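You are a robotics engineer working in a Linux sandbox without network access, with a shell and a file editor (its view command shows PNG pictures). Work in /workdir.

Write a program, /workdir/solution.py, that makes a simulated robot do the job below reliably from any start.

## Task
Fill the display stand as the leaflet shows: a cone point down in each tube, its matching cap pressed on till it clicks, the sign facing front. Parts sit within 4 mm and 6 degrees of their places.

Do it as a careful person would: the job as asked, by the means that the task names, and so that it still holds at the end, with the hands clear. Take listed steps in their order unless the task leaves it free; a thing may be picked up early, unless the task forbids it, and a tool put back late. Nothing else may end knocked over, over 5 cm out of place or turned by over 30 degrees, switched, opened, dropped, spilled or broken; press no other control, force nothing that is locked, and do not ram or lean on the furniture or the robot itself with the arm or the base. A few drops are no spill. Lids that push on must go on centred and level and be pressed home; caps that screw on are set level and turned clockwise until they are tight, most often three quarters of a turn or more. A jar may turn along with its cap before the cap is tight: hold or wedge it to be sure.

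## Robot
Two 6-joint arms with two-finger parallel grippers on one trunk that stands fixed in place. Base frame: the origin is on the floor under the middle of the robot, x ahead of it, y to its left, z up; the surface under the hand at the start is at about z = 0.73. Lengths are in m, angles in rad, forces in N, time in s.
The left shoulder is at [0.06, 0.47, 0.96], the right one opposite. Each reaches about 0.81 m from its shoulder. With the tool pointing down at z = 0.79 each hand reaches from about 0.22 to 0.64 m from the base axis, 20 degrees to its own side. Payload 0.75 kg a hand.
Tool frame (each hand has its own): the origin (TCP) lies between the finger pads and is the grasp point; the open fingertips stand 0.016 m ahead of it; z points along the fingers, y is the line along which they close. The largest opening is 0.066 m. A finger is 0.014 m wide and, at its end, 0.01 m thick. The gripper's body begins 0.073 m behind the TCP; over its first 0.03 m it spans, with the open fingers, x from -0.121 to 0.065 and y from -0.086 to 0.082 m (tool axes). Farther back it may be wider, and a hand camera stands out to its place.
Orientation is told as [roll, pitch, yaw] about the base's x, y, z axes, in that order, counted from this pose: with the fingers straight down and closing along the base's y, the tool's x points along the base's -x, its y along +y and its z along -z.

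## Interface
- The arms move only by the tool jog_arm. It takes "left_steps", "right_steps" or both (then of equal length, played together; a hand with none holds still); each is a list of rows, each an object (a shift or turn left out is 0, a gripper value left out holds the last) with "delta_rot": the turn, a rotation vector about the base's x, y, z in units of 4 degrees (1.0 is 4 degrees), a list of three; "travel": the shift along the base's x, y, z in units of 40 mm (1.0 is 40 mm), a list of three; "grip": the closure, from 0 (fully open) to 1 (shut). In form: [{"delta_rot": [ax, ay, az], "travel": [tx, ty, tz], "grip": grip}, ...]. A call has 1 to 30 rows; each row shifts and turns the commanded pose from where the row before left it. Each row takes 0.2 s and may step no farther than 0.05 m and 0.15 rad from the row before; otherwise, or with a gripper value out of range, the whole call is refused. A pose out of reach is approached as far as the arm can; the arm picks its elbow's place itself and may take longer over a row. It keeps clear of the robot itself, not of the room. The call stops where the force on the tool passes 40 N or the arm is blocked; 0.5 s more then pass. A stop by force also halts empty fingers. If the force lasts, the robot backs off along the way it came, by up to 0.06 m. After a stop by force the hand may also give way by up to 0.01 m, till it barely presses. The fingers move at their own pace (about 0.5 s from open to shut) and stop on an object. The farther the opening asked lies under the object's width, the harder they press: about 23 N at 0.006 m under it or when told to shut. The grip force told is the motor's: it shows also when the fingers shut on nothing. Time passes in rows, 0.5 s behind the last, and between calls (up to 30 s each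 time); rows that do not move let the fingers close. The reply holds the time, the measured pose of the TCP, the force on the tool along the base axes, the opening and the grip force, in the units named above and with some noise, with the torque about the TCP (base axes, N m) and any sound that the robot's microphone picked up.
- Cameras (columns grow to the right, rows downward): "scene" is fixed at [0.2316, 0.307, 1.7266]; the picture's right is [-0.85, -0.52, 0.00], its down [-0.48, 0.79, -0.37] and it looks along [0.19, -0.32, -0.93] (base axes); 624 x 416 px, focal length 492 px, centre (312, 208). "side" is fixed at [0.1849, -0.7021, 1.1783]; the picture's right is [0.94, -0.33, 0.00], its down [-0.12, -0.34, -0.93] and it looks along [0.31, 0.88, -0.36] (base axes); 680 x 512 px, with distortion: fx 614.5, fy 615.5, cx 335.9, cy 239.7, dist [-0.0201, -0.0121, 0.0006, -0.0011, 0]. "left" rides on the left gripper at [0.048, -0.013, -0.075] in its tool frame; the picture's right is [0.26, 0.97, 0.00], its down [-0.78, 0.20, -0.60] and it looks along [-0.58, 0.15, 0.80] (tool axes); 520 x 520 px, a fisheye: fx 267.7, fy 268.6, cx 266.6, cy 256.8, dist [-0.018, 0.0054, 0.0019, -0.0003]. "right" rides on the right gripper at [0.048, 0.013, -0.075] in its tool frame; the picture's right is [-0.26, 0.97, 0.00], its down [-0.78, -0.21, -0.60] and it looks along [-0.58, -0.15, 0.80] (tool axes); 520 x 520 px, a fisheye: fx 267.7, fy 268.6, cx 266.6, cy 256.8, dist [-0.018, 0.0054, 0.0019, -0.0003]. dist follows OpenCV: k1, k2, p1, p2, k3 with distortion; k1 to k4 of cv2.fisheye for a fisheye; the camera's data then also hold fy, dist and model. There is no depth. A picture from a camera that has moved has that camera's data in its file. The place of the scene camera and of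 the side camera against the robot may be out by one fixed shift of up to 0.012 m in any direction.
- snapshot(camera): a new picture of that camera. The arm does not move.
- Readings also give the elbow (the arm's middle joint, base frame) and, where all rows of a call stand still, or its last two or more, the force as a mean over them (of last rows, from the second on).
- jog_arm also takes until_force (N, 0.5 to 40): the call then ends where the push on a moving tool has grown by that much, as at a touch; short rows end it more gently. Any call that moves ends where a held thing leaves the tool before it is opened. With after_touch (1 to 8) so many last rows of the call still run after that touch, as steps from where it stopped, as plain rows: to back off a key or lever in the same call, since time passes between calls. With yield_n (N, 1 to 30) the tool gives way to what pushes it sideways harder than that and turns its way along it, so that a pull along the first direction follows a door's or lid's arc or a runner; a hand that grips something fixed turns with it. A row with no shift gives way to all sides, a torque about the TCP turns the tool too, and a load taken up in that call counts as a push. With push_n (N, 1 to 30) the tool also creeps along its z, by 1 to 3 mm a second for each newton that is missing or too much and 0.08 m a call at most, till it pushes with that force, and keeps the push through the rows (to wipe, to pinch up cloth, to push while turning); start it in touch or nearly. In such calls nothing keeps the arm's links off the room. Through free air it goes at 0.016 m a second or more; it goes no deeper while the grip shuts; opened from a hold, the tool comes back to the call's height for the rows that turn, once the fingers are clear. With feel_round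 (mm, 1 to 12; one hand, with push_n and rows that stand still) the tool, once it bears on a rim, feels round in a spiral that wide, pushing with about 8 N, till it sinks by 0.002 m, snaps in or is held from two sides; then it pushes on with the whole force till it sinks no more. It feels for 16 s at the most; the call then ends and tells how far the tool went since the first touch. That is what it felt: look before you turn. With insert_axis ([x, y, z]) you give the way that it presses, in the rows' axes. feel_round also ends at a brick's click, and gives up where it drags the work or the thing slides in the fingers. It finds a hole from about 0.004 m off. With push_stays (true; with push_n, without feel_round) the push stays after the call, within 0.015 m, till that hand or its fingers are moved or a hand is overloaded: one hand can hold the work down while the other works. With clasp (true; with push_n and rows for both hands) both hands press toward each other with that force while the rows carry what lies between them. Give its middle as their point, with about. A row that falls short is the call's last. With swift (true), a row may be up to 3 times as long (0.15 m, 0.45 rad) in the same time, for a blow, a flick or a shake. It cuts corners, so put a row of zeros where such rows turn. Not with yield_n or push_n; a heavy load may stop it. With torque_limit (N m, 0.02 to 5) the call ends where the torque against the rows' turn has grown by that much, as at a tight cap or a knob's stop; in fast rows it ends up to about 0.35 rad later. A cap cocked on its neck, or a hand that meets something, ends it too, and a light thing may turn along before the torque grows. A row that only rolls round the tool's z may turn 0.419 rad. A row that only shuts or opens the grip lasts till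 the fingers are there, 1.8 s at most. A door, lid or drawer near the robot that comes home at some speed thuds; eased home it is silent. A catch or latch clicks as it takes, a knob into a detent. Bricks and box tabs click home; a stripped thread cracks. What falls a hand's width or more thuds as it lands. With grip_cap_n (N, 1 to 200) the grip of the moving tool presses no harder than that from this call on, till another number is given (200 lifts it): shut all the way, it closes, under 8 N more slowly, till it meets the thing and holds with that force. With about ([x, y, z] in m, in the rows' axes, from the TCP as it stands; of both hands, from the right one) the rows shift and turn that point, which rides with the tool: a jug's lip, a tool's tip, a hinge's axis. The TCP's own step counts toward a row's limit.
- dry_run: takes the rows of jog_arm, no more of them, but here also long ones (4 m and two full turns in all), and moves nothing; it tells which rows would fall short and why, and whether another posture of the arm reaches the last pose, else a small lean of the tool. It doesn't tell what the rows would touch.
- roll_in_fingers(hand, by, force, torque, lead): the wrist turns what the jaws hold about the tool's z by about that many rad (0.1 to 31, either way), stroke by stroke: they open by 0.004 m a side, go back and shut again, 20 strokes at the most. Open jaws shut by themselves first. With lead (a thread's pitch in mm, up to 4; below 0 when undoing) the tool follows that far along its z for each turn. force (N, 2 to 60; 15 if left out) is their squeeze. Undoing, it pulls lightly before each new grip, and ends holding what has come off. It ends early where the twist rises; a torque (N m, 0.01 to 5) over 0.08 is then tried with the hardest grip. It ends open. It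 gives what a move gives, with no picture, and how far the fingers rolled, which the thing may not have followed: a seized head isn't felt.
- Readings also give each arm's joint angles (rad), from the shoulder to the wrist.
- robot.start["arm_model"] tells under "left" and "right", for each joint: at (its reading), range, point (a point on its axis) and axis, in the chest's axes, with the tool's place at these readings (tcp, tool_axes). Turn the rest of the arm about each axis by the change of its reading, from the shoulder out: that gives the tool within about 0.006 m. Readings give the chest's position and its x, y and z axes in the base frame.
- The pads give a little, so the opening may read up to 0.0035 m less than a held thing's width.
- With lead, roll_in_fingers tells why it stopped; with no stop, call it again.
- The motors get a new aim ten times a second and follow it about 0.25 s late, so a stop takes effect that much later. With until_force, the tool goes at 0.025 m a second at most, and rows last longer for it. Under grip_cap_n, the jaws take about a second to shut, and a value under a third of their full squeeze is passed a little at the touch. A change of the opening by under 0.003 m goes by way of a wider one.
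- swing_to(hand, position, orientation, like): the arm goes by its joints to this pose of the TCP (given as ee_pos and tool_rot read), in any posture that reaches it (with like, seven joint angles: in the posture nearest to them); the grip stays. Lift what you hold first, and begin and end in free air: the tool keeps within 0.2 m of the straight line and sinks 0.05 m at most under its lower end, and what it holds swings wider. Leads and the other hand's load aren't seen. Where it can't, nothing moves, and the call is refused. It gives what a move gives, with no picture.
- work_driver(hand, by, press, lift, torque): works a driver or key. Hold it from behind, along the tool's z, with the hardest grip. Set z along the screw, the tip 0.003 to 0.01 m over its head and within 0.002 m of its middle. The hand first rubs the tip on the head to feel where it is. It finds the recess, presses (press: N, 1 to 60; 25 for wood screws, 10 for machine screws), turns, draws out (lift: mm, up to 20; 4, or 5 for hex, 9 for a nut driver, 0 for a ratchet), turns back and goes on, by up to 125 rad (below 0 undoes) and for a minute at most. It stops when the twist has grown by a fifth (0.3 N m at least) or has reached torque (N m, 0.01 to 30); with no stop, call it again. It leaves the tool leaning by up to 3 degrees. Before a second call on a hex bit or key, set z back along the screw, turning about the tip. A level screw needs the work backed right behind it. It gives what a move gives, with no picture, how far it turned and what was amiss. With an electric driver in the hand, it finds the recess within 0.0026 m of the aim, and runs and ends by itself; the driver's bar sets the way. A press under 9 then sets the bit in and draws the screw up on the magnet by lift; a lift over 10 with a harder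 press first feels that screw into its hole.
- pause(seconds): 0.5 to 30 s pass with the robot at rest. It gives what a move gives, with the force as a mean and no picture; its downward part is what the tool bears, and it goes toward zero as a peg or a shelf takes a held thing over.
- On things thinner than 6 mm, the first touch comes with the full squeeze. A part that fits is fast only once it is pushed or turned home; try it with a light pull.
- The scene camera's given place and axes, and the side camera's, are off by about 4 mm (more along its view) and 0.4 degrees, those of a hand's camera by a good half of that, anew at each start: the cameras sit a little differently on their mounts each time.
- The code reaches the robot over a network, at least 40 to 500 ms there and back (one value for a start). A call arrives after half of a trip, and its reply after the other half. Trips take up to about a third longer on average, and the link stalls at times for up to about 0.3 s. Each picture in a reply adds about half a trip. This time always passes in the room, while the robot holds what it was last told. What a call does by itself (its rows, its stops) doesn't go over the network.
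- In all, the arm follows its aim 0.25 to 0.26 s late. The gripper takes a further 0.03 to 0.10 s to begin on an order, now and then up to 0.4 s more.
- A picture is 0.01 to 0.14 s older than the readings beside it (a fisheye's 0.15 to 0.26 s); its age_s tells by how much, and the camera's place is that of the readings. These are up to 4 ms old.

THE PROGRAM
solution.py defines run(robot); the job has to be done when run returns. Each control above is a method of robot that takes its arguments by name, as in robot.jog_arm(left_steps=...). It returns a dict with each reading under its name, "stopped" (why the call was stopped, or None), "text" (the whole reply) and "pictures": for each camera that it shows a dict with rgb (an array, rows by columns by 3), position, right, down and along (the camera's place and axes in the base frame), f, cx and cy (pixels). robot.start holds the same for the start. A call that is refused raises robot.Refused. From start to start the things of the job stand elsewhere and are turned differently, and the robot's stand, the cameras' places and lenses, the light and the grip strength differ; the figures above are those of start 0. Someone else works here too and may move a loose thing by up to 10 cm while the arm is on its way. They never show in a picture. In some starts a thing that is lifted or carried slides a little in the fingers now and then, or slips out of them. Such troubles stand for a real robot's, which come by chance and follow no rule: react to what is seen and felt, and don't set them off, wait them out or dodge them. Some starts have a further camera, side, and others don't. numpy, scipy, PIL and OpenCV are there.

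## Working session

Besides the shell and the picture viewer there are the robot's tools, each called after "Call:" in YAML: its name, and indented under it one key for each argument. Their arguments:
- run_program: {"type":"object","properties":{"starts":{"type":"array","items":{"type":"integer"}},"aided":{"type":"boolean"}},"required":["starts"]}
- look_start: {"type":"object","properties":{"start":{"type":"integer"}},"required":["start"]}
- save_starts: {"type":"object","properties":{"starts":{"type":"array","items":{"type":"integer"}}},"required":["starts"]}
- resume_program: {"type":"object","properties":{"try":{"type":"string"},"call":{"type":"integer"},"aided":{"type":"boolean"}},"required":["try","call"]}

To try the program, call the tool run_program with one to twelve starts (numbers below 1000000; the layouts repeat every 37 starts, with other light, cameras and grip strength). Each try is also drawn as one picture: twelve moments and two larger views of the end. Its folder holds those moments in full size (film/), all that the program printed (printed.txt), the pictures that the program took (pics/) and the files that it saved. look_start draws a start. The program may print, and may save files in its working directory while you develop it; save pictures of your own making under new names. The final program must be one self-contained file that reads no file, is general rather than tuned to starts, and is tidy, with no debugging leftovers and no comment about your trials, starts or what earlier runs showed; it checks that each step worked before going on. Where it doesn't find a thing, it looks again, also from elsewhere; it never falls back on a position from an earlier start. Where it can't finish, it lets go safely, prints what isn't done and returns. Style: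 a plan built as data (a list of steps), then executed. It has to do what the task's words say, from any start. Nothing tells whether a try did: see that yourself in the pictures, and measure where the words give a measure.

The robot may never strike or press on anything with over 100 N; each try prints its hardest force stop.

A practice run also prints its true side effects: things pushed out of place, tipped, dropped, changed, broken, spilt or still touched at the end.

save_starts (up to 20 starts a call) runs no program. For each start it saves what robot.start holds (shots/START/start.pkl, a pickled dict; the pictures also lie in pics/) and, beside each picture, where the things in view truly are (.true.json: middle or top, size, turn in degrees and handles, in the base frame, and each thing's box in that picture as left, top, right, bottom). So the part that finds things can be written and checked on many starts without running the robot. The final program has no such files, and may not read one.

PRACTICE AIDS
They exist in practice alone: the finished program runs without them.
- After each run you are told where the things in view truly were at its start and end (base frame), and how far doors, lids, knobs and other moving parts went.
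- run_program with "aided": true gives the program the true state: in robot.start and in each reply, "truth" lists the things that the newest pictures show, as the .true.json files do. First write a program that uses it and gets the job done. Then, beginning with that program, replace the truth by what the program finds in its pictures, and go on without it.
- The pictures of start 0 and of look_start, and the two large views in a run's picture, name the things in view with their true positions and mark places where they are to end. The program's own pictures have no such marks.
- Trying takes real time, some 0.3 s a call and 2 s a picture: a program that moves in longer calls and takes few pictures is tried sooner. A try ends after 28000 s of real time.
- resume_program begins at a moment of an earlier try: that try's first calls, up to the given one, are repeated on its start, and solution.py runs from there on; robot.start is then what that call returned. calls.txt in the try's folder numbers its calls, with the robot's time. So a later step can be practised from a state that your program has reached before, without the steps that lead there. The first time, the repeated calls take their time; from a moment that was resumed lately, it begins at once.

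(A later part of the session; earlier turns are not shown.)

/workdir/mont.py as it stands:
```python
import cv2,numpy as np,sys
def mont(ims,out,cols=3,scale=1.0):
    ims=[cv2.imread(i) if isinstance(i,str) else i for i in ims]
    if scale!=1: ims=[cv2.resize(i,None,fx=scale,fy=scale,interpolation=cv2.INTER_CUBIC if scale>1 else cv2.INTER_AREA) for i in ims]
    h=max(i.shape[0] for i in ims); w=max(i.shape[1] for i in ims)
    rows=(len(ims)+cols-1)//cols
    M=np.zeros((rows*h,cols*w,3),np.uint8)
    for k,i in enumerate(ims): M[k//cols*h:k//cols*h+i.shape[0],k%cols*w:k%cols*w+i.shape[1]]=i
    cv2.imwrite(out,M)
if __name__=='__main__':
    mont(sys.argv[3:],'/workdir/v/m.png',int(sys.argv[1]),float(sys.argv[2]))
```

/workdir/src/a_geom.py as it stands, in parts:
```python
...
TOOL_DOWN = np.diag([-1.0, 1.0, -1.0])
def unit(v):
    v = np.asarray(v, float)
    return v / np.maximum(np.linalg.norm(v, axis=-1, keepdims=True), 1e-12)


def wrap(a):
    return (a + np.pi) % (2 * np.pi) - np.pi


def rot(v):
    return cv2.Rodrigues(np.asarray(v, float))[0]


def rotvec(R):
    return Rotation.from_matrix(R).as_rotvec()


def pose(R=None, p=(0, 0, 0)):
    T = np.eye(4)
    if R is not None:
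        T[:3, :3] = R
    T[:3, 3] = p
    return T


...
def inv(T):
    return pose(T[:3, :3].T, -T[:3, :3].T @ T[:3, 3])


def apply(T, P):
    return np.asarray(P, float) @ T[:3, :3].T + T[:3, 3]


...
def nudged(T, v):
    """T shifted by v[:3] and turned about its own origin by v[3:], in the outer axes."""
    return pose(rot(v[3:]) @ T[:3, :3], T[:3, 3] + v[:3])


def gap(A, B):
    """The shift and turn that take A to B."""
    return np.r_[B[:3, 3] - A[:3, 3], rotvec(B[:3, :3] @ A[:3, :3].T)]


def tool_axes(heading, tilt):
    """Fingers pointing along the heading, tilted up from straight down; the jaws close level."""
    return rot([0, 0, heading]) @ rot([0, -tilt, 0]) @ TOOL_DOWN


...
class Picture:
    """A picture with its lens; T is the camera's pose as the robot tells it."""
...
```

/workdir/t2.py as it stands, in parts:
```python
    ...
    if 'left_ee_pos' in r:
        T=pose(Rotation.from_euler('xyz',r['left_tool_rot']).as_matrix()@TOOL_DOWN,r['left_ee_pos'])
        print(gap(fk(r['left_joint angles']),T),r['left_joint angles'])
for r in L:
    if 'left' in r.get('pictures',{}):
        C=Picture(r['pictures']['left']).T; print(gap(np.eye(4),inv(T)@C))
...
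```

```bash
cd /workdir; cat > src/b_kin.py <<'E'
from a_geom import *  # DEV

# -------------------------------------------------------------- kinematics

SIDE = {"left": -1.0, "right": 1.0}
SHOULDER = {"left": np.array([0.06, 0.47, 0.96]), "right": np.array([0.06, -0.47, 0.96])}
UPPER_ARM = np.array([0.06, 0.0, 0.3])
FOREARM = 0.3
HAND_LENGTH = 0.1997
FLANGE_TO_TOOL = np.array([[0.0, 0.0, 1.0], [0.0, 1.0, 0.0], [-1.0, 0.0, 0.0]])
JOINT_AXES = np.eye(3)[[2, 1, 1, 0, 1, 0]]
JOINT_LOW = np.array([-3.05, -1.81, -1.53, -3.05, -1.83, -3.05])
JOINT_HIGH = np.array([3.05, 1.22, 1.53, 3.05, 2.19, 3.05])
LINKS = np.array([[0, 0, 0], UPPER_ARM, [0, 0, 0], [FOREARM, 0, 0], [0, 0, 0], [HAND_LENGTH, 0, 0]])


def joints_from_reading(hand, angles):
    s = SIDE[hand]
    return np.array([s * angles[0], angles[1], angles[3] - np.pi / 2, s * angles[4], angles[5], s * angles[6]])


def chain(hand, q):
    """Each joint's axis and place, and the tool's pose."""
    R, p = np.eye(3), SHOULDER[hand]
    axes, places = [], []
    for axis, angle, link in zip(JOINT_AXES, q, LINKS):
        axes.append(R @ axis)
        places.append(p)
        R = R @ rot(axis * angle)
        p = p + R @ link
    return np.array(axes), np.array(places), pose(R @ FLANGE_TO_TOOL, p)


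def forward(hand, q):
    return chain(hand, q)[2]


def jacobian(hand, q):
    axes, places, T = chain(hand, q)
    return np.vstack([np.cross(axes, T[:3, 3] - places).T, axes.T])


def inverse(hand, T, near=None):
    """Joint angles, elbow up, for a tool pose; None where it is out of reach."""
    w = T[:3, 3] - HAND_LENGTH * T[:3, 2] - SHOULDER[hand]
    upper, far = np.linalg.norm(UPPER_ARM), np.linalg.norm(w)
    cosine = (far ** 2 - upper ** 2 - FOREARM ** 2) / (2 * upper * FOREARM)
    if abs(cosine) > 0.995:
        return None
    bend = np.arccos(cosine)
    rise = np.arctan2(w[2], np.hypot(w[0], w[1])) + np.arctan2(FOREARM * np.sin(bend), upper + FOREARM * cosine)
    crook = np.arctan2(UPPER_ARM[2], UPPER_ARM[0])
    q = [np.arctan2(w[1], w[0]), crook - rise, bend - crook]
    M = (rot([0, 0, q[0]]) @ rot([0, q[1] + q[2], 0])).T @ T[:3, :3] @ FLANGE_TO_TOOL.T
    wrist = np.array([np.arctan2(M[1, 0], -M[2, 0]), np.arccos(np.clip(M[0, 0], -1, 1)), np.arctan2(M[0, 1], M[0, 2])])
    flipped = np.array([wrap(wrist[0] + np.pi), -wrist[1], wrap(wrist[2] + np.pi)])
    if near is not None and np.abs(flipped - near[3:]).sum() < np.abs(wrist - near[3:]).sum():
        wrist = flipped
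    return np.r_[q, wrist]
E
cat > dev.py <<'E'
import sys; sys.path.insert(0,'/workdir/src'); sys.path.insert(0,'/workdir')
from b_kin import *
import json,pickle,glob,os,time
from mont import mont
np.set_printoptions(precision=4,suppress=True,linewidth=170)
def load(path):
    d=json.load(open(path.replace('.png','.json'))); d['rgb']=cv2.imread(path)[:,:,::-1]; return Picture(d)
def readpose(r,h): return pose(Rotation.from_euler('xyz',r[h+'_tool_rot']).as_matrix()@TOOL_DOWN,r[h+'_ee_pos'])
class Raw:
    def __init__(s,robot):
        s.robot=robot; s.cmd={h:readpose(robot.start,h) for h in SIDE}; s.log=[]; s.last=robot.start
    def go(s,h,T,grip=None,step=0.04,turn=0.12,extra=0,tag='',**kw):
        g=gap(s.cmd[h],T); n=int(max(1,np.ceil(np.linalg.norm(g[:3])/step),np.ceil(np.linalg.norm(g[3:])/turn)))
        row={'travel':list(g[:3]/n/0.04),'delta_rot':list(np.degrees(g[3:])/4/n)}
        if grip is not None: row['grip']=grip
        rows=[row]*n+[{}]*extra
        while rows:
            r=s.robot.jog_arm(**{h+'_steps':rows[:30]},**kw); rows=rows[30:]
        s.cmd[h]=T; s.last=r
        if r['stopped']: print('STOP',tag,r['stopped'])
        s.log.append(dict(kind='go',hand=h,cmd=T,r=r,tag=tag)); return r
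    def pause(s,h,t,tag=''):
        r=s.robot.pause(seconds=t); s.last=r; s.log.append(dict(kind='pause',hand=h,cmd=s.cmd[h],r=r,tag=tag)); return r
    def snap(s,c,tag=''):
        r=s.robot.snapshot(camera=c); s.log.append(dict(kind='snap',cam=c,pic=r['pictures'][c],r=s.last,truth=r.get('truth'),tag=tag)); return r
    def save(s): pickle.dump((s.robot.start,s.log),open('log.pkl','wb'))
E
cat > solution.py <<'E'
import sys; sys.path.insert(0,'/workdir')
from dev import *
def run(robot):
    t0=time.time()
    R=Raw(robot); rng=np.random.default_rng(1)
    st=[t for t in robot.start['truth'] if 'stand' in t['name']][0]; c=np.array(st['centre'])
    park={h:pose(tool_axes(0,0),[.28,-SIDE[h]*.42,1.03]) for h in SIDE}
    for h in SIDE: R.go(h,park[h])
    R.snap('scene'); 
    mount={'left':pose(rot([-0.5435,-0.4195,1.264]),[.048,-.013,-.075])}
    for h in SIDE:
        n=0; qp=inverse(h,park[h])
        while n<30:
            p=np.array([rng.uniform(.15,.5),c[1]+rng.uniform(-.25,.25),rng.uniform(.9,1.03)])
            T=pose(tool_axes(rng.uniform(-1.6,1.6)+SIDE[h]*.6,rng.uniform(-.3,.6)),p)
            q=inverse(h,T)
            if q is None or q[2]<-1.1 or q[2]>1.2 or q[4]<.5 or q[4]>2.0 or abs(q[5])>2.2 or abs(q[3])>1 or q[1]>1.15: continue
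            if abs(q[5]-qp[5])>2.5: continue
            d=apply(inv(T),c)-[.048,0,-.075]
            if np.linalg.norm(d)>.33 or unit(d)@unit([-.2,0,1])<.95: continue
            R.go(h,T,extra=2,tag='big'); qp=q; n+=1
            R.snap(h,tag='big')
            if n%3==0:
                R.pause(h,1.0,tag='wait')
                for k in range(4):
                    dq=rng.choice([-1,1],6)*rng.uniform(0,1,6)*[.01,.02,.02,.03,.03,.03]
                    R.go(h,forward(h,q+dq),tag='small'); R.pause(h,.5,tag='smallwait')
                    if k%2: R.snap(h,tag='small')
        R.go(h,park[h])
    R.save(); print(time.time()-t0)
E
```

```text
(no output)
```

Call:
run_program:
  starts: [11,4,33]
  aided: true

```text
start 11: the program ran to its end; ended at 419 s after 345 calls; force stops 0; side effects: none; picture: runs/005_start11/film.png
truly, at the start (base frame, m): display stand middle [0.345, 0.0, 0.758], turned -89.0 degrees; clear tube middle [0.463, 0.281, 0.795], turned -101.0 degrees; brown cone middle [0.489, -0.143, 0.792], turned -100.0 degrees; clear tube middle [0.454, 0.236, 0.795], turned -101.0 degrees; white cone middle [0.401, -0.127, 0.792], turned -100.0 degrees; clear tube middle [0.446, 0.191, 0.795], turned -101.0 degrees; pink cone middle [0.445, -0.135, 0.792], turned -100.0 degrees; clear tube middle [0.508, 0.273, 0.795], turned -101.0 degrees; brown cone middle [0.482, -0.18, 0.792], turned -100.0 degrees; clear tube middle [0.499, 0.227, 0.795], turned -101.0 degrees; white cone middle [0.394, -0.164, 0.792], turned -100.0 degrees; clear tube middle [0.491, 0.182, 0.795], turned -101.0 degrees; pink cone middle [0.438, -0.172, 0.792], turned -100.0 degrees; sign middle [0.259, -0.211, 0.757], turned -58.0 degrees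; brown cap middle [0.211, 0.083, 0.738], turned 59.0 degrees; white cap middle [0.257, 0.154, 0.738], turned -53.0 degrees
truly, at the end (base frame, m): display stand middle [0.345, 0.0, 0.758], turned -89.0 degrees; clear tube middle [0.463, 0.281, 0.795], turned -101.0 degrees; brown cone middle [0.489, -0.143, 0.792], turned -100.0 degrees; clear tube middle [0.454, 0.236, 0.795], turned -101.0 degrees; white cone middle [0.401, -0.127, 0.792], turned -100.0 degrees; clear tube middle [0.446, 0.191, 0.795], turned -101.0 degrees; pink cone middle [0.445, -0.135, 0.792], turned -100.0 degrees; clear tube middle [0.508, 0.273, 0.795], turned -101.0 degrees; brown cone middle [0.482, -0.18, 0.792], turned -100.0 degrees; clear tube middle [0.499, 0.227, 0.795], turned -101.0 degrees; white cone middle [0.394, -0.164, 0.792], turned -100.0 degrees; clear tube middle [0.491, 0.182, 0.795], turned -101.0 degrees; pink cone middle [0.438, -0.172, 0.792], turned -100.0 degrees; sign middle [0.259, -0.211, 0.757], turned -58.0 degrees; brown cap middle [0.211, 0.083, 0.738], turned 59.0 degrees; white cap middle [0.257, 0.154, 0.738], turned -53.0 degrees
475.5294291973114

start 4: the program ran to its end; ended at 393 s after 345 calls; force stops 0; side effects: none; picture: runs/005_start4/film.png
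truly, at the start (base frame, m): display stand middle [0.418, -0.018, 0.758], turned -71.0 degrees; clear tube middle [0.535, 0.223, 0.795], turned -101.0 degrees; brown cone middle [0.54, -0.17, 0.792], turned -89.0 degrees; clear tube middle [0.527, 0.178, 0.795], turned -101.0 degrees; white cone middle [0.45, -0.173, 0.792], turned -89.0 degrees; clear tube middle [0.518, 0.132, 0.795], turned -101.0 degrees; pink cone middle [0.495, -0.171, 0.792], turned -89.0 degrees; clear tube middle [0.581, 0.214, 0.795], turned -101.0 degrees; brown cone middle [0.541, -0.208, 0.792], turned -89.0 degrees; clear tube middle [0.572, 0.169, 0.795], turned -101.0 degrees; white cone middle [0.451, -0.211, 0.792], turned -89.0 degrees; clear tube middle [0.563, 0.124, 0.795], turned -101.0 degrees; pink cone middle [0.496, -0.209, 0.792], turned -89.0 degrees; sign middle [0.356, -0.216, 0.757], turned -116.0 degrees; brown cap middle [0.446, 0.113, 0.738], turned -70.0 degrees; white cap middle [0.45, 0.287, 0.738], turned -97.0 degrees
truly, at the end (base frame, m): display stand middle [0.418, -0.018, 0.758], turned -71.0 degrees; clear tube middle [0.535, 0.223, 0.795], turned -101.0 degrees; brown cone middle [0.54, -0.17, 0.792], turned -89.0 degrees; clear tube middle [0.527, 0.178, 0.795], turned -101.0 degrees; white cone middle [0.45, -0.173, 0.792], turned -89.0 degrees; clear tube middle [0.518, 0.132, 0.795], turned -101.0 degrees; pink cone middle [0.495, -0.171, 0.792], turned -89.0 degrees; clear tube middle [0.581, 0.214, 0.795], turned -101.0 degrees; brown cone middle [0.541, -0.208, 0.792], turned -89.0 degrees; clear tube middle [0.572, 0.169, 0.795], turned -101.0 degrees; white cone middle [0.451, -0.211, 0.792], turned -89.0 degrees; clear tube middle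 [0.563, 0.124, 0.795], turned -101.0 degrees; pink cone middle [0.496, -0.209, 0.792], turned -89.0 degrees; sign middle [0.356, -0.216, 0.757], turned -116.0 degrees; brown cap middle [0.446, 0.113, 0.738], turned -70.0 degrees; white cap middle [0.45, 0.287, 0.738], turned -97.0 degrees
471.90487694740295

start 33: the program ran to its end; ended at 355 s after 345 calls; force stops 0; side effects: none; picture: runs/005_start33/film.png
truly, at the start (base frame, m): display stand middle [0.364, 0.044, 0.758], turned -69.0 degrees; clear tube middle [0.463, 0.346, 0.795], turned -85.0 degrees; brown cone middle [0.446, -0.091, 0.792], turned -78.0 degrees; clear tube middle [0.467, 0.3, 0.795], turned -85.0 degrees; white cone middle [0.358, -0.11, 0.792], turned -78.0 degrees; clear tube middle [0.471, 0.254, 0.795], turned -85.0 degrees; pink cone middle [0.402, -0.101, 0.792], turned -78.0 degrees; clear tube middle [0.509, 0.35, 0.795], turned -85.0 degrees; brown cone middle [0.454, -0.128, 0.792], turned -78.0 degrees; clear tube middle [0.513, 0.304, 0.795], turned -85.0 degrees; white cone middle [0.366, -0.147, 0.792], turned -78.0 degrees; clear tube middle [0.517, 0.258, 0.795], turned -85.0 degrees; pink cone middle [0.41, -0.138, 0.792], turned -78.0 degrees; sign middle [0.478, -0.256, 0.757], turned -58.0 degrees; brown cap middle [0.275, 0.18, 0.738], turned 167.0 degrees; white cap middle [0.271, 0.337, 0.738], turned -114.0 degrees
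truly, at the end (base frame, m): display stand middle [0.364, 0.044, 0.758], turned -69.0 degrees; clear tube middle [0.463, 0.346, 0.795], turned -85.0 degrees; brown cone middle [0.446, -0.091, 0.792], turned -78.0 degrees; clear tube middle [0.467, 0.3, 0.795], turned -85.0 degrees; white cone middle [0.358, -0.11, 0.792], turned -78.0 degrees; clear tube middle [0.471, 0.254, 0.795], turned -85.0 degrees; pink cone middle [0.402, -0.101, 0.792], turned -78.0 degrees; clear tube middle [0.509, 0.35, 0.795], turned -85.0 degrees; brown cone middle [0.454, -0.128, 0.792], turned -78.0 degrees; clear tube middle [0.513, 0.304, 0.795], turned -85.0 degrees; white cone middle [0.366, -0.147, 0.792], turned -78.0 degrees; clear tube middle [0.517, 0.258, 0.795], turned -85.0 degrees; pink cone middle [0.41, -0.138, 0.792], turned -78.0 degrees; sign middle [0.478, -0.256, 0.757], turned -58.0 degrees; brown cap middle [0.275, 0.18, 0.738], turned 167.0 degrees; white cap middle [0.271, 0.337, 0.738], turned -114.0 degrees
434.9978971481323
```

```bash
cd /workdir; ls runs
```

```text
003_start6
004_start6
005_start11
005_start33
005_start4
```

```bash
cd /workdir; cat > t3.py <<'E'
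from dev import *
import matplotlib
E
python3 -c "import matplotlib" ; cat > plot.py <<'E'
import cv2,numpy as np
COL=[(200,0,0),(0,0,220),(0,150,0),(0,140,200),(180,0,180),(90,90,90),(200,200,0),(0,0,0)]
def panel(series,title='',w=460,h=300,line=False):
    im=np.full((h,w,3),255,np.uint8)
    X=np.concatenate([np.asarray(s[0],float) for s in series]);Y=np.concatenate([np.asarray(s[1],float) for s in series])
    x0,x1,y0,y1=X.min(),X.max()+1e-9,Y.min(),Y.max()+1e-9
    f=lambda x,y:(int(50+(x-x0)/(x1-x0)*(w-60)),int(h-25-(y-y0)/(y1-y0)*(h-45)))
    for v in np.linspace(y0,y1,5): cv2.putText(im,'%.3g'%v,(0,f(x0,v)[1]+4),0,.38,(0,0,0),1); cv2.line(im,f(x0,v),f(x1,v),(230,230,230))
    for v in np.linspace(x0,x1,5): cv2.putText(im,'%.3g'%v,(f(v,y0)[0]-20,h-5),0,.38,(0,0,0),1)
    if y0<0<y1: cv2.line(im,f(x0,0),f(x1,0),(150,150,150))
    if x0<0<x1: cv2.line(im,f(0,y0),f(0,y1),(150,150,150))
    for k,(x,y) in enumerate(series):
        p=[f(a,b) for a,b in zip(x,y)]
        for q in p: cv2.circle(im,q,2,COL[k%8],-1)
        if line and p: cv2.polylines(im,[np.array(p)],False,COL[k%8])
    cv2.putText(im,title,(55,13),0,.5,(0,0,0),1)
    return im
E
cat > t3.py <<'E'
from dev import *
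from plot import panel
rows=[]
for s in (11,4,33):
    st,L=pickle.load(open(f'runs/005_start{s}/log.pkl','rb'))
    prev={}
    for e in L:
        if e['kind']=='snap': continue
        h=e['hand']; qr=joints_from_reading(h,e['r'][h+'_joint angles']); qc=inverse(h,e['cmd'],qr)
        if h in prev: rows.append((s,h,e['tag'],qc,qr,prev[h][0],prev[h][1]))
        prev[h]=(qc,qr)
P=[]
for j in range(6):
    P.append(panel([([r[4][j]-r[6][j] for r in rows if r[2]=='big' and r[0]==s and r[1]==h],[r[3][j]-r[4][j] for r in rows if r[2]=='big' and r[0]==s and r[1]==h]) for s in (11,4,33) for h in SIDE],f'big j{j}: cmd-read vs move'))
for j in range(6):
    P.append(panel([([r[3][j]-r[6][j] for r in rows if r[2]=='small' and r[0]==s and r[1]==h],[r[4][j]-r[6][j] for r in rows if r[2]=='small' and r[0]==s and r[1]==h]) for s in (11,4,33) for h in SIDE],f'small j{j}: move vs cmd-prevread'))
mont(P,'v/m.png',3)
for t in ('wait','smallwait'): print(t,np.std([r[4]-r[6] for r in rows if r[2]==t],0))
E
python3 t3.py
```

```text
wait [0.0008 0.0013 0.0022 0.0004 0.0012 0.0009]
smallwait [0.0009 0.0012 0.0022 0.0017 0.0021 0.0015]Traceback (most recent call last):
  File "<string>", line 1, in <module>
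    import matplotlib
ModuleNotFoundError: No module named 'matplotlib'
```

View /workdir/v/m.png

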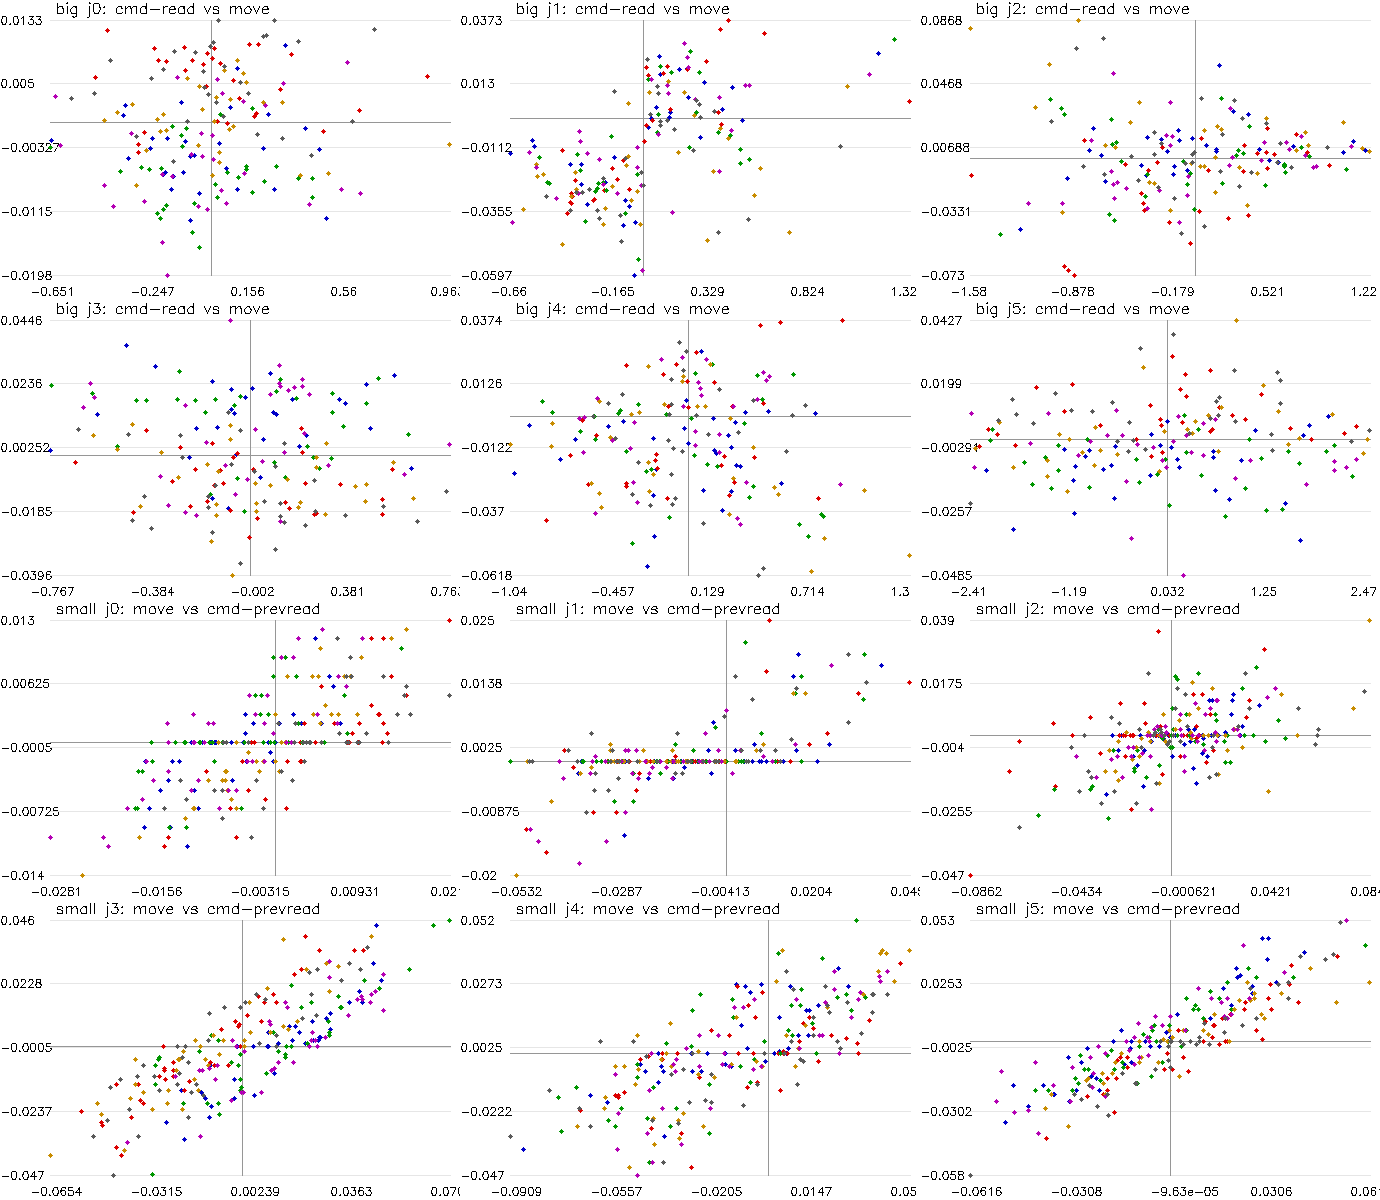

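```bash
cd /workdir; cat > t3.py <<'E'
from dev import *
from plot import panel
rows=[]
for s in (11,4,33):
    st,L=pickle.load(open(f'runs/005_start{s}/log.pkl','rb'))
    prev={}
    for e in L:
        if e['kind']=='snap': continue
        h=e['hand']; r=e['r']; qr=joints_from_reading(h,r[h+'_joint angles'])
        R0=readpose(st,h)[:3,:3]; C=e['cmd'].copy(); C[:3,:3]=C[:3,:3]@R0.T@TOOL_DOWN
        qc=inverse(h,C,qr); tau=jacobian(h,qr).T@np.r_[r[h+'_force'],r[h+'_moment']]
        if h in prev: rows.append((s,h,e['tag'],qc,qr,prev[h][0],prev[h][1],tau,gap(readpose(r,h),C)))
        prev[h]=(qc,qr)
P=[]
for j in range(6):
    P.append(panel([([r[3][j]-r[4][j] for r in rows if 'wait' in r[2] and r[0]==s and r[1]==h],[r[7][j] for r in rows if 'wait' in r[2] and r[0]==s and r[1]==h]) for s in (11,4,33) for h in SIDE],f'j{j}: tau vs cmd-read'))
for j in range(6):
    P.append(panel([([r[4][j]-r[6][j] for r in rows if r[2]=='big' and r[0]==s and r[1]==h],[r[7][j] for r in rows if r[2]=='big' and r[0]==s and r[1]==h]) for s in (11,4,33) for h in SIDE],f'big j{j}: tau vs move'))
mont(P,'v/m.png',3)
for t in ('big','wait','small','smallwait'): print(t,np.mean([r[8] for r in rows if r[2]==t],0),np.std([r[8] for r in rows if r[2]==t],0))
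for r in rows[2:16]: print(r[2][:6],r[3]-r[5],r[3]-r[4],r[7].round(1))
E
python3 t3.py
```

```text
big [ 0.001  -0.0003  0.0055 -0.0001 -0.0171 -0.0012] [0.0017 0.0029 0.0075 0.0239 0.0106 0.0048]
wait [ 0.0012 -0.0001  0.0045  0.0008 -0.0164 -0.0013] [0.0016 0.003  0.0072 0.0222 0.0093 0.0042]
small [ 0.0012 -0.0001  0.0053  0.0004 -0.0176 -0.0011] [0.002  0.0029 0.0071 0.0241 0.0105 0.0056]
smallwait [ 0.0012 -0.0001  0.0052  0.0003 -0.0174 -0.0012] [0.0018 0.0027 0.0067 0.0233 0.01   0.0051]
big [ 0.104   0.0538 -0.1143 -0.0724  0.0809  0.9117] [-0.0034 -0.0059  0.022   0.0087 -0.0341 -0.0026] [-0.   0.5  2.2  0.1  1.7 -0. ]
wait [0. 0. 0. 0. 0. 0.] [-0.0034 -0.0079  0.022   0.0087 -0.0321 -0.0026] [-0.3  0.1  1.8 -0.1  1.6 -0. ]
small [ 0.0007  0.0011 -0.0042  0.0039 -0.0296  0.0005] [-0.0028 -0.0089  0.0238  0.0096 -0.0426 -0.0022] [-0.4  0.7  3.4 -0.2  2.6 -0. ]
smallw [0. 0. 0. 0. 0. 0.] [-0.0028 -0.0089  0.0248  0.0096 -0.0386 -0.0022] [ 0.2  1.1  3.5  0.1  2.5 -0.1]
small [-0.0011 -0.0022  0.0023 -0.0123  0.0127  0.024 ] [-0.0039 -0.0111  0.0261  0.0073 -0.026  -0.0012] [ 0.3 -1.5 -1.8  0.1 -0.7 -0. ]
smallw [0. 0. 0. 0. 0. 0.] [-0.0039 -0.0111  0.0241  0.0073 -0.026  -0.0012] [ 0.  -0.8 -1.4  0.  -0.7 -0. ]
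small [-0.007  -0.0012 -0.0143 -0.0168  0.0118 -0.0055] [-0.0089 -0.0123  0.0128  0.0086 -0.0252 -0.0067] [0.3 2.1 3.5 0.3 1.8 0. ]
smallw [0. 0. 0. 0. 0. 0.] [-0.0089 -0.0123  0.0148  0.0086 -0.0252 -0.0067] [ 0.6 -0.1  0.3  0.3  0.4  0. ]
small [ 0.0022 -0.0073  0.0271  0.0186 -0.0184 -0.027 ] [-0.0046 -0.0196  0.032   0.0112 -0.0326 -0.0146] [ 0.4 -1.4 -2.4  0.1 -1.2  0. ]
smallw [0. 0. 0. 0. 0. 0.] [-0.0046 -0.0196  0.026   0.0092 -0.0326 -0.0146] [ 0.1 -1.4 -2.4 -0.1 -1.2  0. ]
big [ 0.0651 -0.0567  0.263  -0.0797 -0.2036  0.5816] [-0.0005 -0.0372  0.026   0.0014 -0.0412  0.002 ] [-0.2 -0.3 -3.6 -0.2 -2.3  0. ]
big [-0.0909  0.3039 -0.7085  0.0903  0.3165 -0.7949] [-0.0084 -0.0144  0.0325  0.0147 -0.0317 -0.0079] [-0.2  2.2  4.4 -0.1  3.6  0. ]
big [-0.0641 -0.1003  0.1417  0.2051  0.0075 -1.1317] [-0.0045 -0.0467  0.0281  0.0068 -0.0172 -0.0136] [-0.3 -1.1 -4.2  0.1 -3.8  0. ]
wait [0. 0. 0. 0. 0. 0.] [-0.0025 -0.0457  0.0261  0.0068 -0.0172 -0.0136] [-0.4 -0.9 -3.7  0.1 -3.3  0.1]
```

View /workdir/v/m.png

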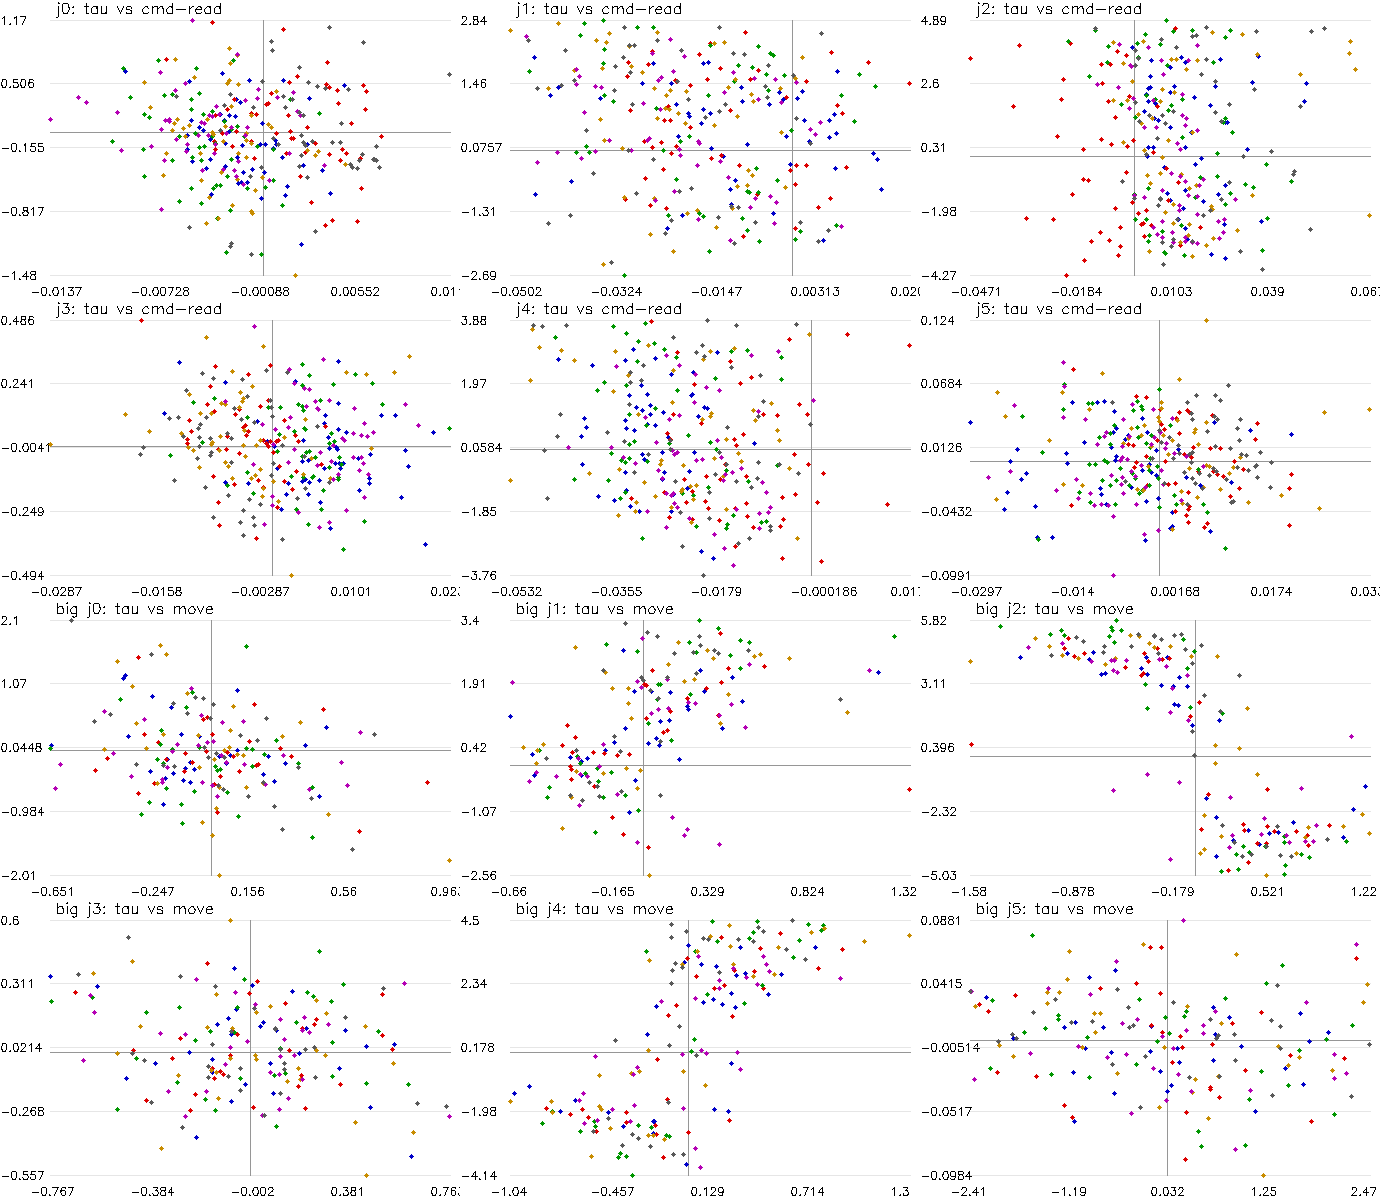

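```bash
cd /workdir; cat > t4.py <<'E'
from dev import *
from plot import panel
st=pickle.load(open('shots/6/start.pkl','rb')); L=pickle.load(open('runs/004_start6/log.pkl','rb'))
L=[r for r in L if 'left_ee_pos' in r][1:]
steps=[np.array([.4,.131,.95])-st['left_ee_pos'],[0,0,0],[0,0,0],[0,0,-.06],[.03,0,-.05]]+[[.001,0,0]]*6+[[-.001,0,0]]*8+[[0,.001,0]]*6+[[0,-.001,0]]*8+[[0,0,.001]]*8+[[0,0,-.001]]*8
C=np.array(st['left_ee_pos'])+np.cumsum(steps,0)
QC=np.array([inverse('left',pose(TOOL_DOWN,c)) for c in C])[4:]
L=L[4:len(C)]
QR=np.array([joints_from_reading('left',r['left_joint angles']) for r in L])
QP=np.array([inverse('left',readpose(r,'left')) for r in L])
n=np.arange(len(L))
P=[panel([(n,QC[:,j]),(n,QR[:,j]),(n,QP[:,j])],f'j{j} cmd blue, read red',line=True) for j in range(6)]
P+=[panel([(n,C[4:,j]),(n,[r['left_ee_pos'][j] for r in L])],f'xyz{j}',line=True) for j in range(3)]
tau=np.array([jacobian('left',q)[:3].T@r['left_force'] for q,r in zip(QR,L)])
P+=[panel([(n,tau[:,j])],f'tau{j}',line=True) for j in range(3)]
mont(P,'v/m.png',3)
E
python3 t4.py
```

```text
(no output)
```

View /workdir/v/m.png

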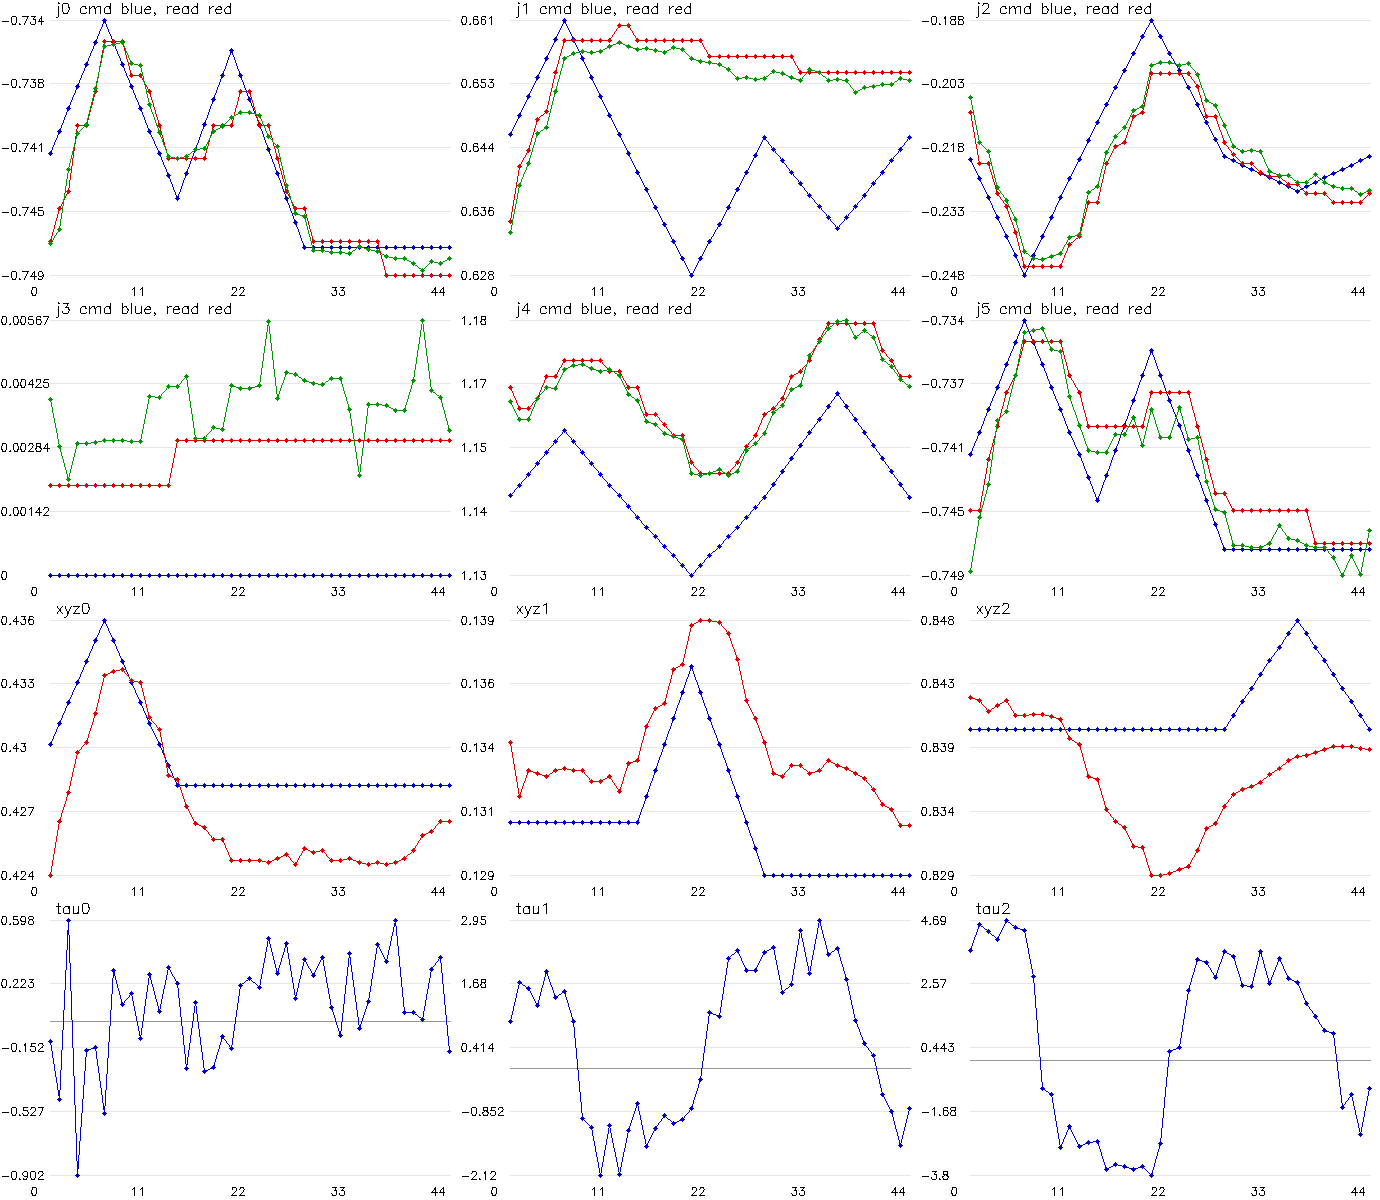

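```bash
cd /workdir; cat >> src/b_kin.py <<'E'


def weight_torques(hand, q):
    """The torque that the links' weight puts on each joint."""
    axes, places, T = chain(hand, q)
    lumps = [(1, 0.8, 0.27 * places[1] + 0.73 * places[2]),
             (2, 0.74, 0.38 * places[2] + 0.62 * places[4]),
             (4, 0.12, apply(T, [0, 0, -0.15])),
             (5, 0.6, apply(T, [-0.024, 0, -0.09]))]
    torques = np.zeros(6)
    for last, mass, centre in lumps:
        moments = np.cross(centre - places[:last + 1], -9.81 * mass * UP)
        torques[:last + 1] += np.sum(moments * axes[:last + 1], axis=1)
    return torques
E
cat > t5.py <<'E'
from dev import *
from plot import panel
D=[]
for s in (11,4,33):
    st,L=pickle.load(open(f'runs/005_start{s}/log.pkl','rb'))
    for h in SIDE:
        prevC=readpose(st,h); R0=prevC[:3,:3]; pq=joints_from_reading(h,st[h+'_joint angles'])
        for e in L:
            if e['kind']=='snap' or e['hand']!=h: continue
            qr=joints_from_reading(h,e['r'][h+'_joint angles']); g=gap(prevC,e['cmd'])
            path=[inverse(h,nudged(prevC,g*a),qr) for a in (.8,1)]
            if path[0] is None: path[0]=path[1]
            X=R0.T@TOOL_DOWN
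            qd=inverse(h,pose(e['cmd'][:3,:3]@X,e['cmd'][:3,3]),qr)
            D.append(dict(s=s,h=h,tag=e['tag'],e=path[1]-qr,ed=qd-qr,dlast=path[1]-path[0],mv=qr-pq,tg=weight_torques(h,qr)))
            prevC=e['cmd']; pq=qr
P=[]
for key in ('e','ed'):
  for j in range(6):
    ser=[]
    for sg in (1,-1):
        d=[d for d in D if d['tag']=='big' and d['dlast'][j]*sg>.03]; ser.append(([x['tg'][j] if j else x['mv'][j] for x in d],[x[key][j] for x in d]))
    for sg in (1,-1):
        d=[d for d in D if d['tag']=='small' and d['mv'][j]*sg>.005]; ser.append(([x['tg'][j] if j else x['mv'][j] for x in d],[x[key][j] for x in d]))
    P.append(panel(ser,f'{key} j{j} vs grav; big +blue -red, small +green -orange'))
mont(P,'v/m.png',3)
E
python3 t5.py
```

```text
(no output)
```

View /workdir/v/m.png

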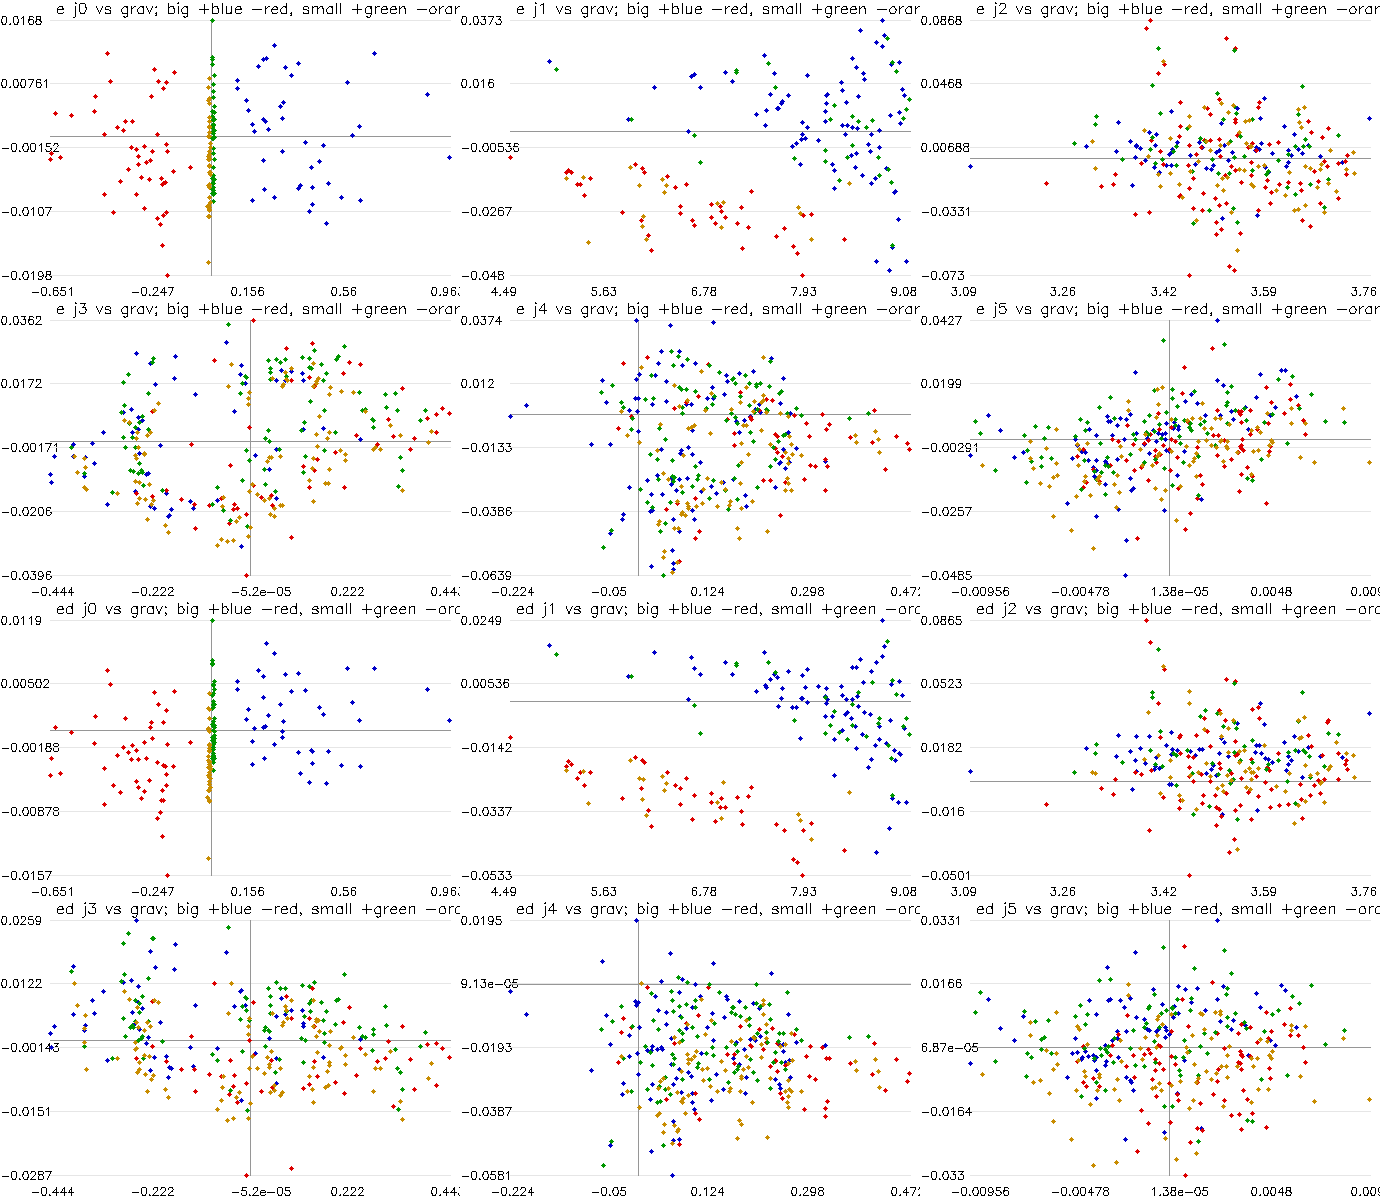

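```bash
cd /workdir; cat > t6.py <<'E'
from dev import *
from plot import panel
D=[]
for a,s in enumerate((11,4,33)):
    st,L=pickle.load(open(f'runs/005_start{s}/log.pkl','rb'))
    for b,h in enumerate(SIDE):
        prevC=readpose(st,h); R0=prevC[:3,:3]; pq=joints_from_reading(h,st[h+'_joint angles']); print(s,h,rotvec(R0.T@TOOL_DOWN),st[h+'_force'])
        for e in L:
            if e['kind']=='snap' or e['hand']!=h: continue
            qr=joints_from_reading(h,e['r'][h+'_joint angles']); g=gap(prevC,e['cmd'])
            path=[inverse(h,nudged(prevC,g*u),qr) for u in (.8,1)]
            if path[0] is None: path[0]=path[1]
            Ji=np.linalg.inv(jacobian(h,(qr+path[1])/2)); B=np.eye(6); B[3:,3:]=e['cmd'][:3,:3]
            dl=path[1]-path[0]; mv=qr-pq
            sg=np.where(abs(dl)>.02,np.sign(dl),0) if e['tag']=='big' else np.where(abs(mv)>.004,np.sign(mv),0)*(e['tag']=='small')
            D.append(dict(k=2*a+b,h=h,tag=e['tag'],e=path[1]-qr,A=Ji@B,sg=sg,tg=weight_torques(h,qr),mv=mv,dl=dl,q=qr))
            prevC=e['cmd']; pq=qr
rows=[];y=[];meta=[]
for d in D:
    for j in range(6):
        if d['sg'][j]==0: continue
        r=np.zeros(36+30); r[6*d['k']:6*d['k']+6]=-d['A'][j]; r[36+5*j:41+5*j]=[1*(j in(1,2,4)),d['tg'][j]*(j<5),d['sg'][j],d['sg'][j]*abs(d['tg'][j])*(j==1),d['sg'][j]*(d['tag']=='big')]
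        rows.append(r);y.append(d['e'][j]);meta.append((j,d))
A=np.array(rows);y=np.array(y)
x=np.linalg.lstsq(np.vstack([A,1e-3*np.eye(66)]),np.r_[y,np.zeros(66)],rcond=None)[0]
print(x[:36].reshape(6,6));print(x[36:].reshape(6,5))
res=y-A@x; J=np.array([m[0] for m in meta]); print([res[J==j].std().round(4) for j in range(6)])
e=y-A[:,:36]@x[:36];P=[]
for j in range(6):
    P.append(panel([([m[1]['tg'][j] if j else m[1]['q'][0] for m in meta if m[0]==j and m[1]['sg'][j]==sg and m[1]['tag']==t],[v for v,m in zip(e,meta) if m[0]==j and m[1]['sg'][j]==sg and m[1]['tag']==t]) for t in('big','small') for sg in (1,-1)],f'j{j}'))
mont(P,'v/m.png',3)
E
python3 t6.py
```

```text
11 left [ 0.011 -0.007 -0.002] [0.0, -0.1, 0.9]
11 right [-0.011 -0.005  0.002] [0.5, -0.2, -0.2]
4 left [ 0.01  -0.009 -0.002] [-0.6, 0.5, -0.9]
4 right [-0.005 -0.011  0.002] [0.1, 1.4, 0.1]
33 left [ 0.009 -0.009 -0.002] [-0.2, 0.5, -0.2]
33 right [-0.01  -0.009  0.002] [-0.2, 0.7, 0.0]
[[-0.0012 -0.0008  0.0105  0.0182 -0.0097  0.002 ]
 [-0.0014 -0.0015  0.0077 -0.0145 -0.0099 -0.0025]
 [ 0.001   0.0014  0.0093  0.0171 -0.0124 -0.002 ]
 [-0.001   0.0016  0.0069 -0.0132 -0.0112 -0.0008]
 [ 0.0009  0.0002  0.0083  0.0159 -0.0156 -0.002 ]
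 [ 0.0027 -0.0001  0.009  -0.0157 -0.0157  0.0013]]
[[ 0.     -0.      0.0026  0.     -0.0001]
 [-0.0076 -0.0024  0.0102  0.0012  0.0016]
 [ 0.0361 -0.0122  0.0045 -0.      0.0053]
 [-0.     -0.0102  0.0031  0.     -0.0012]
 [ 0.0005 -0.0051  0.004  -0.      0.001 ]
 [ 0.      0.      0.0038  0.     -0.0005]]
[np.float64(0.0027), np.float64(0.0053), np.float64(0.0092), np.float64(0.0032), np.float64(0.0061), np.float64(0.0038)]
```

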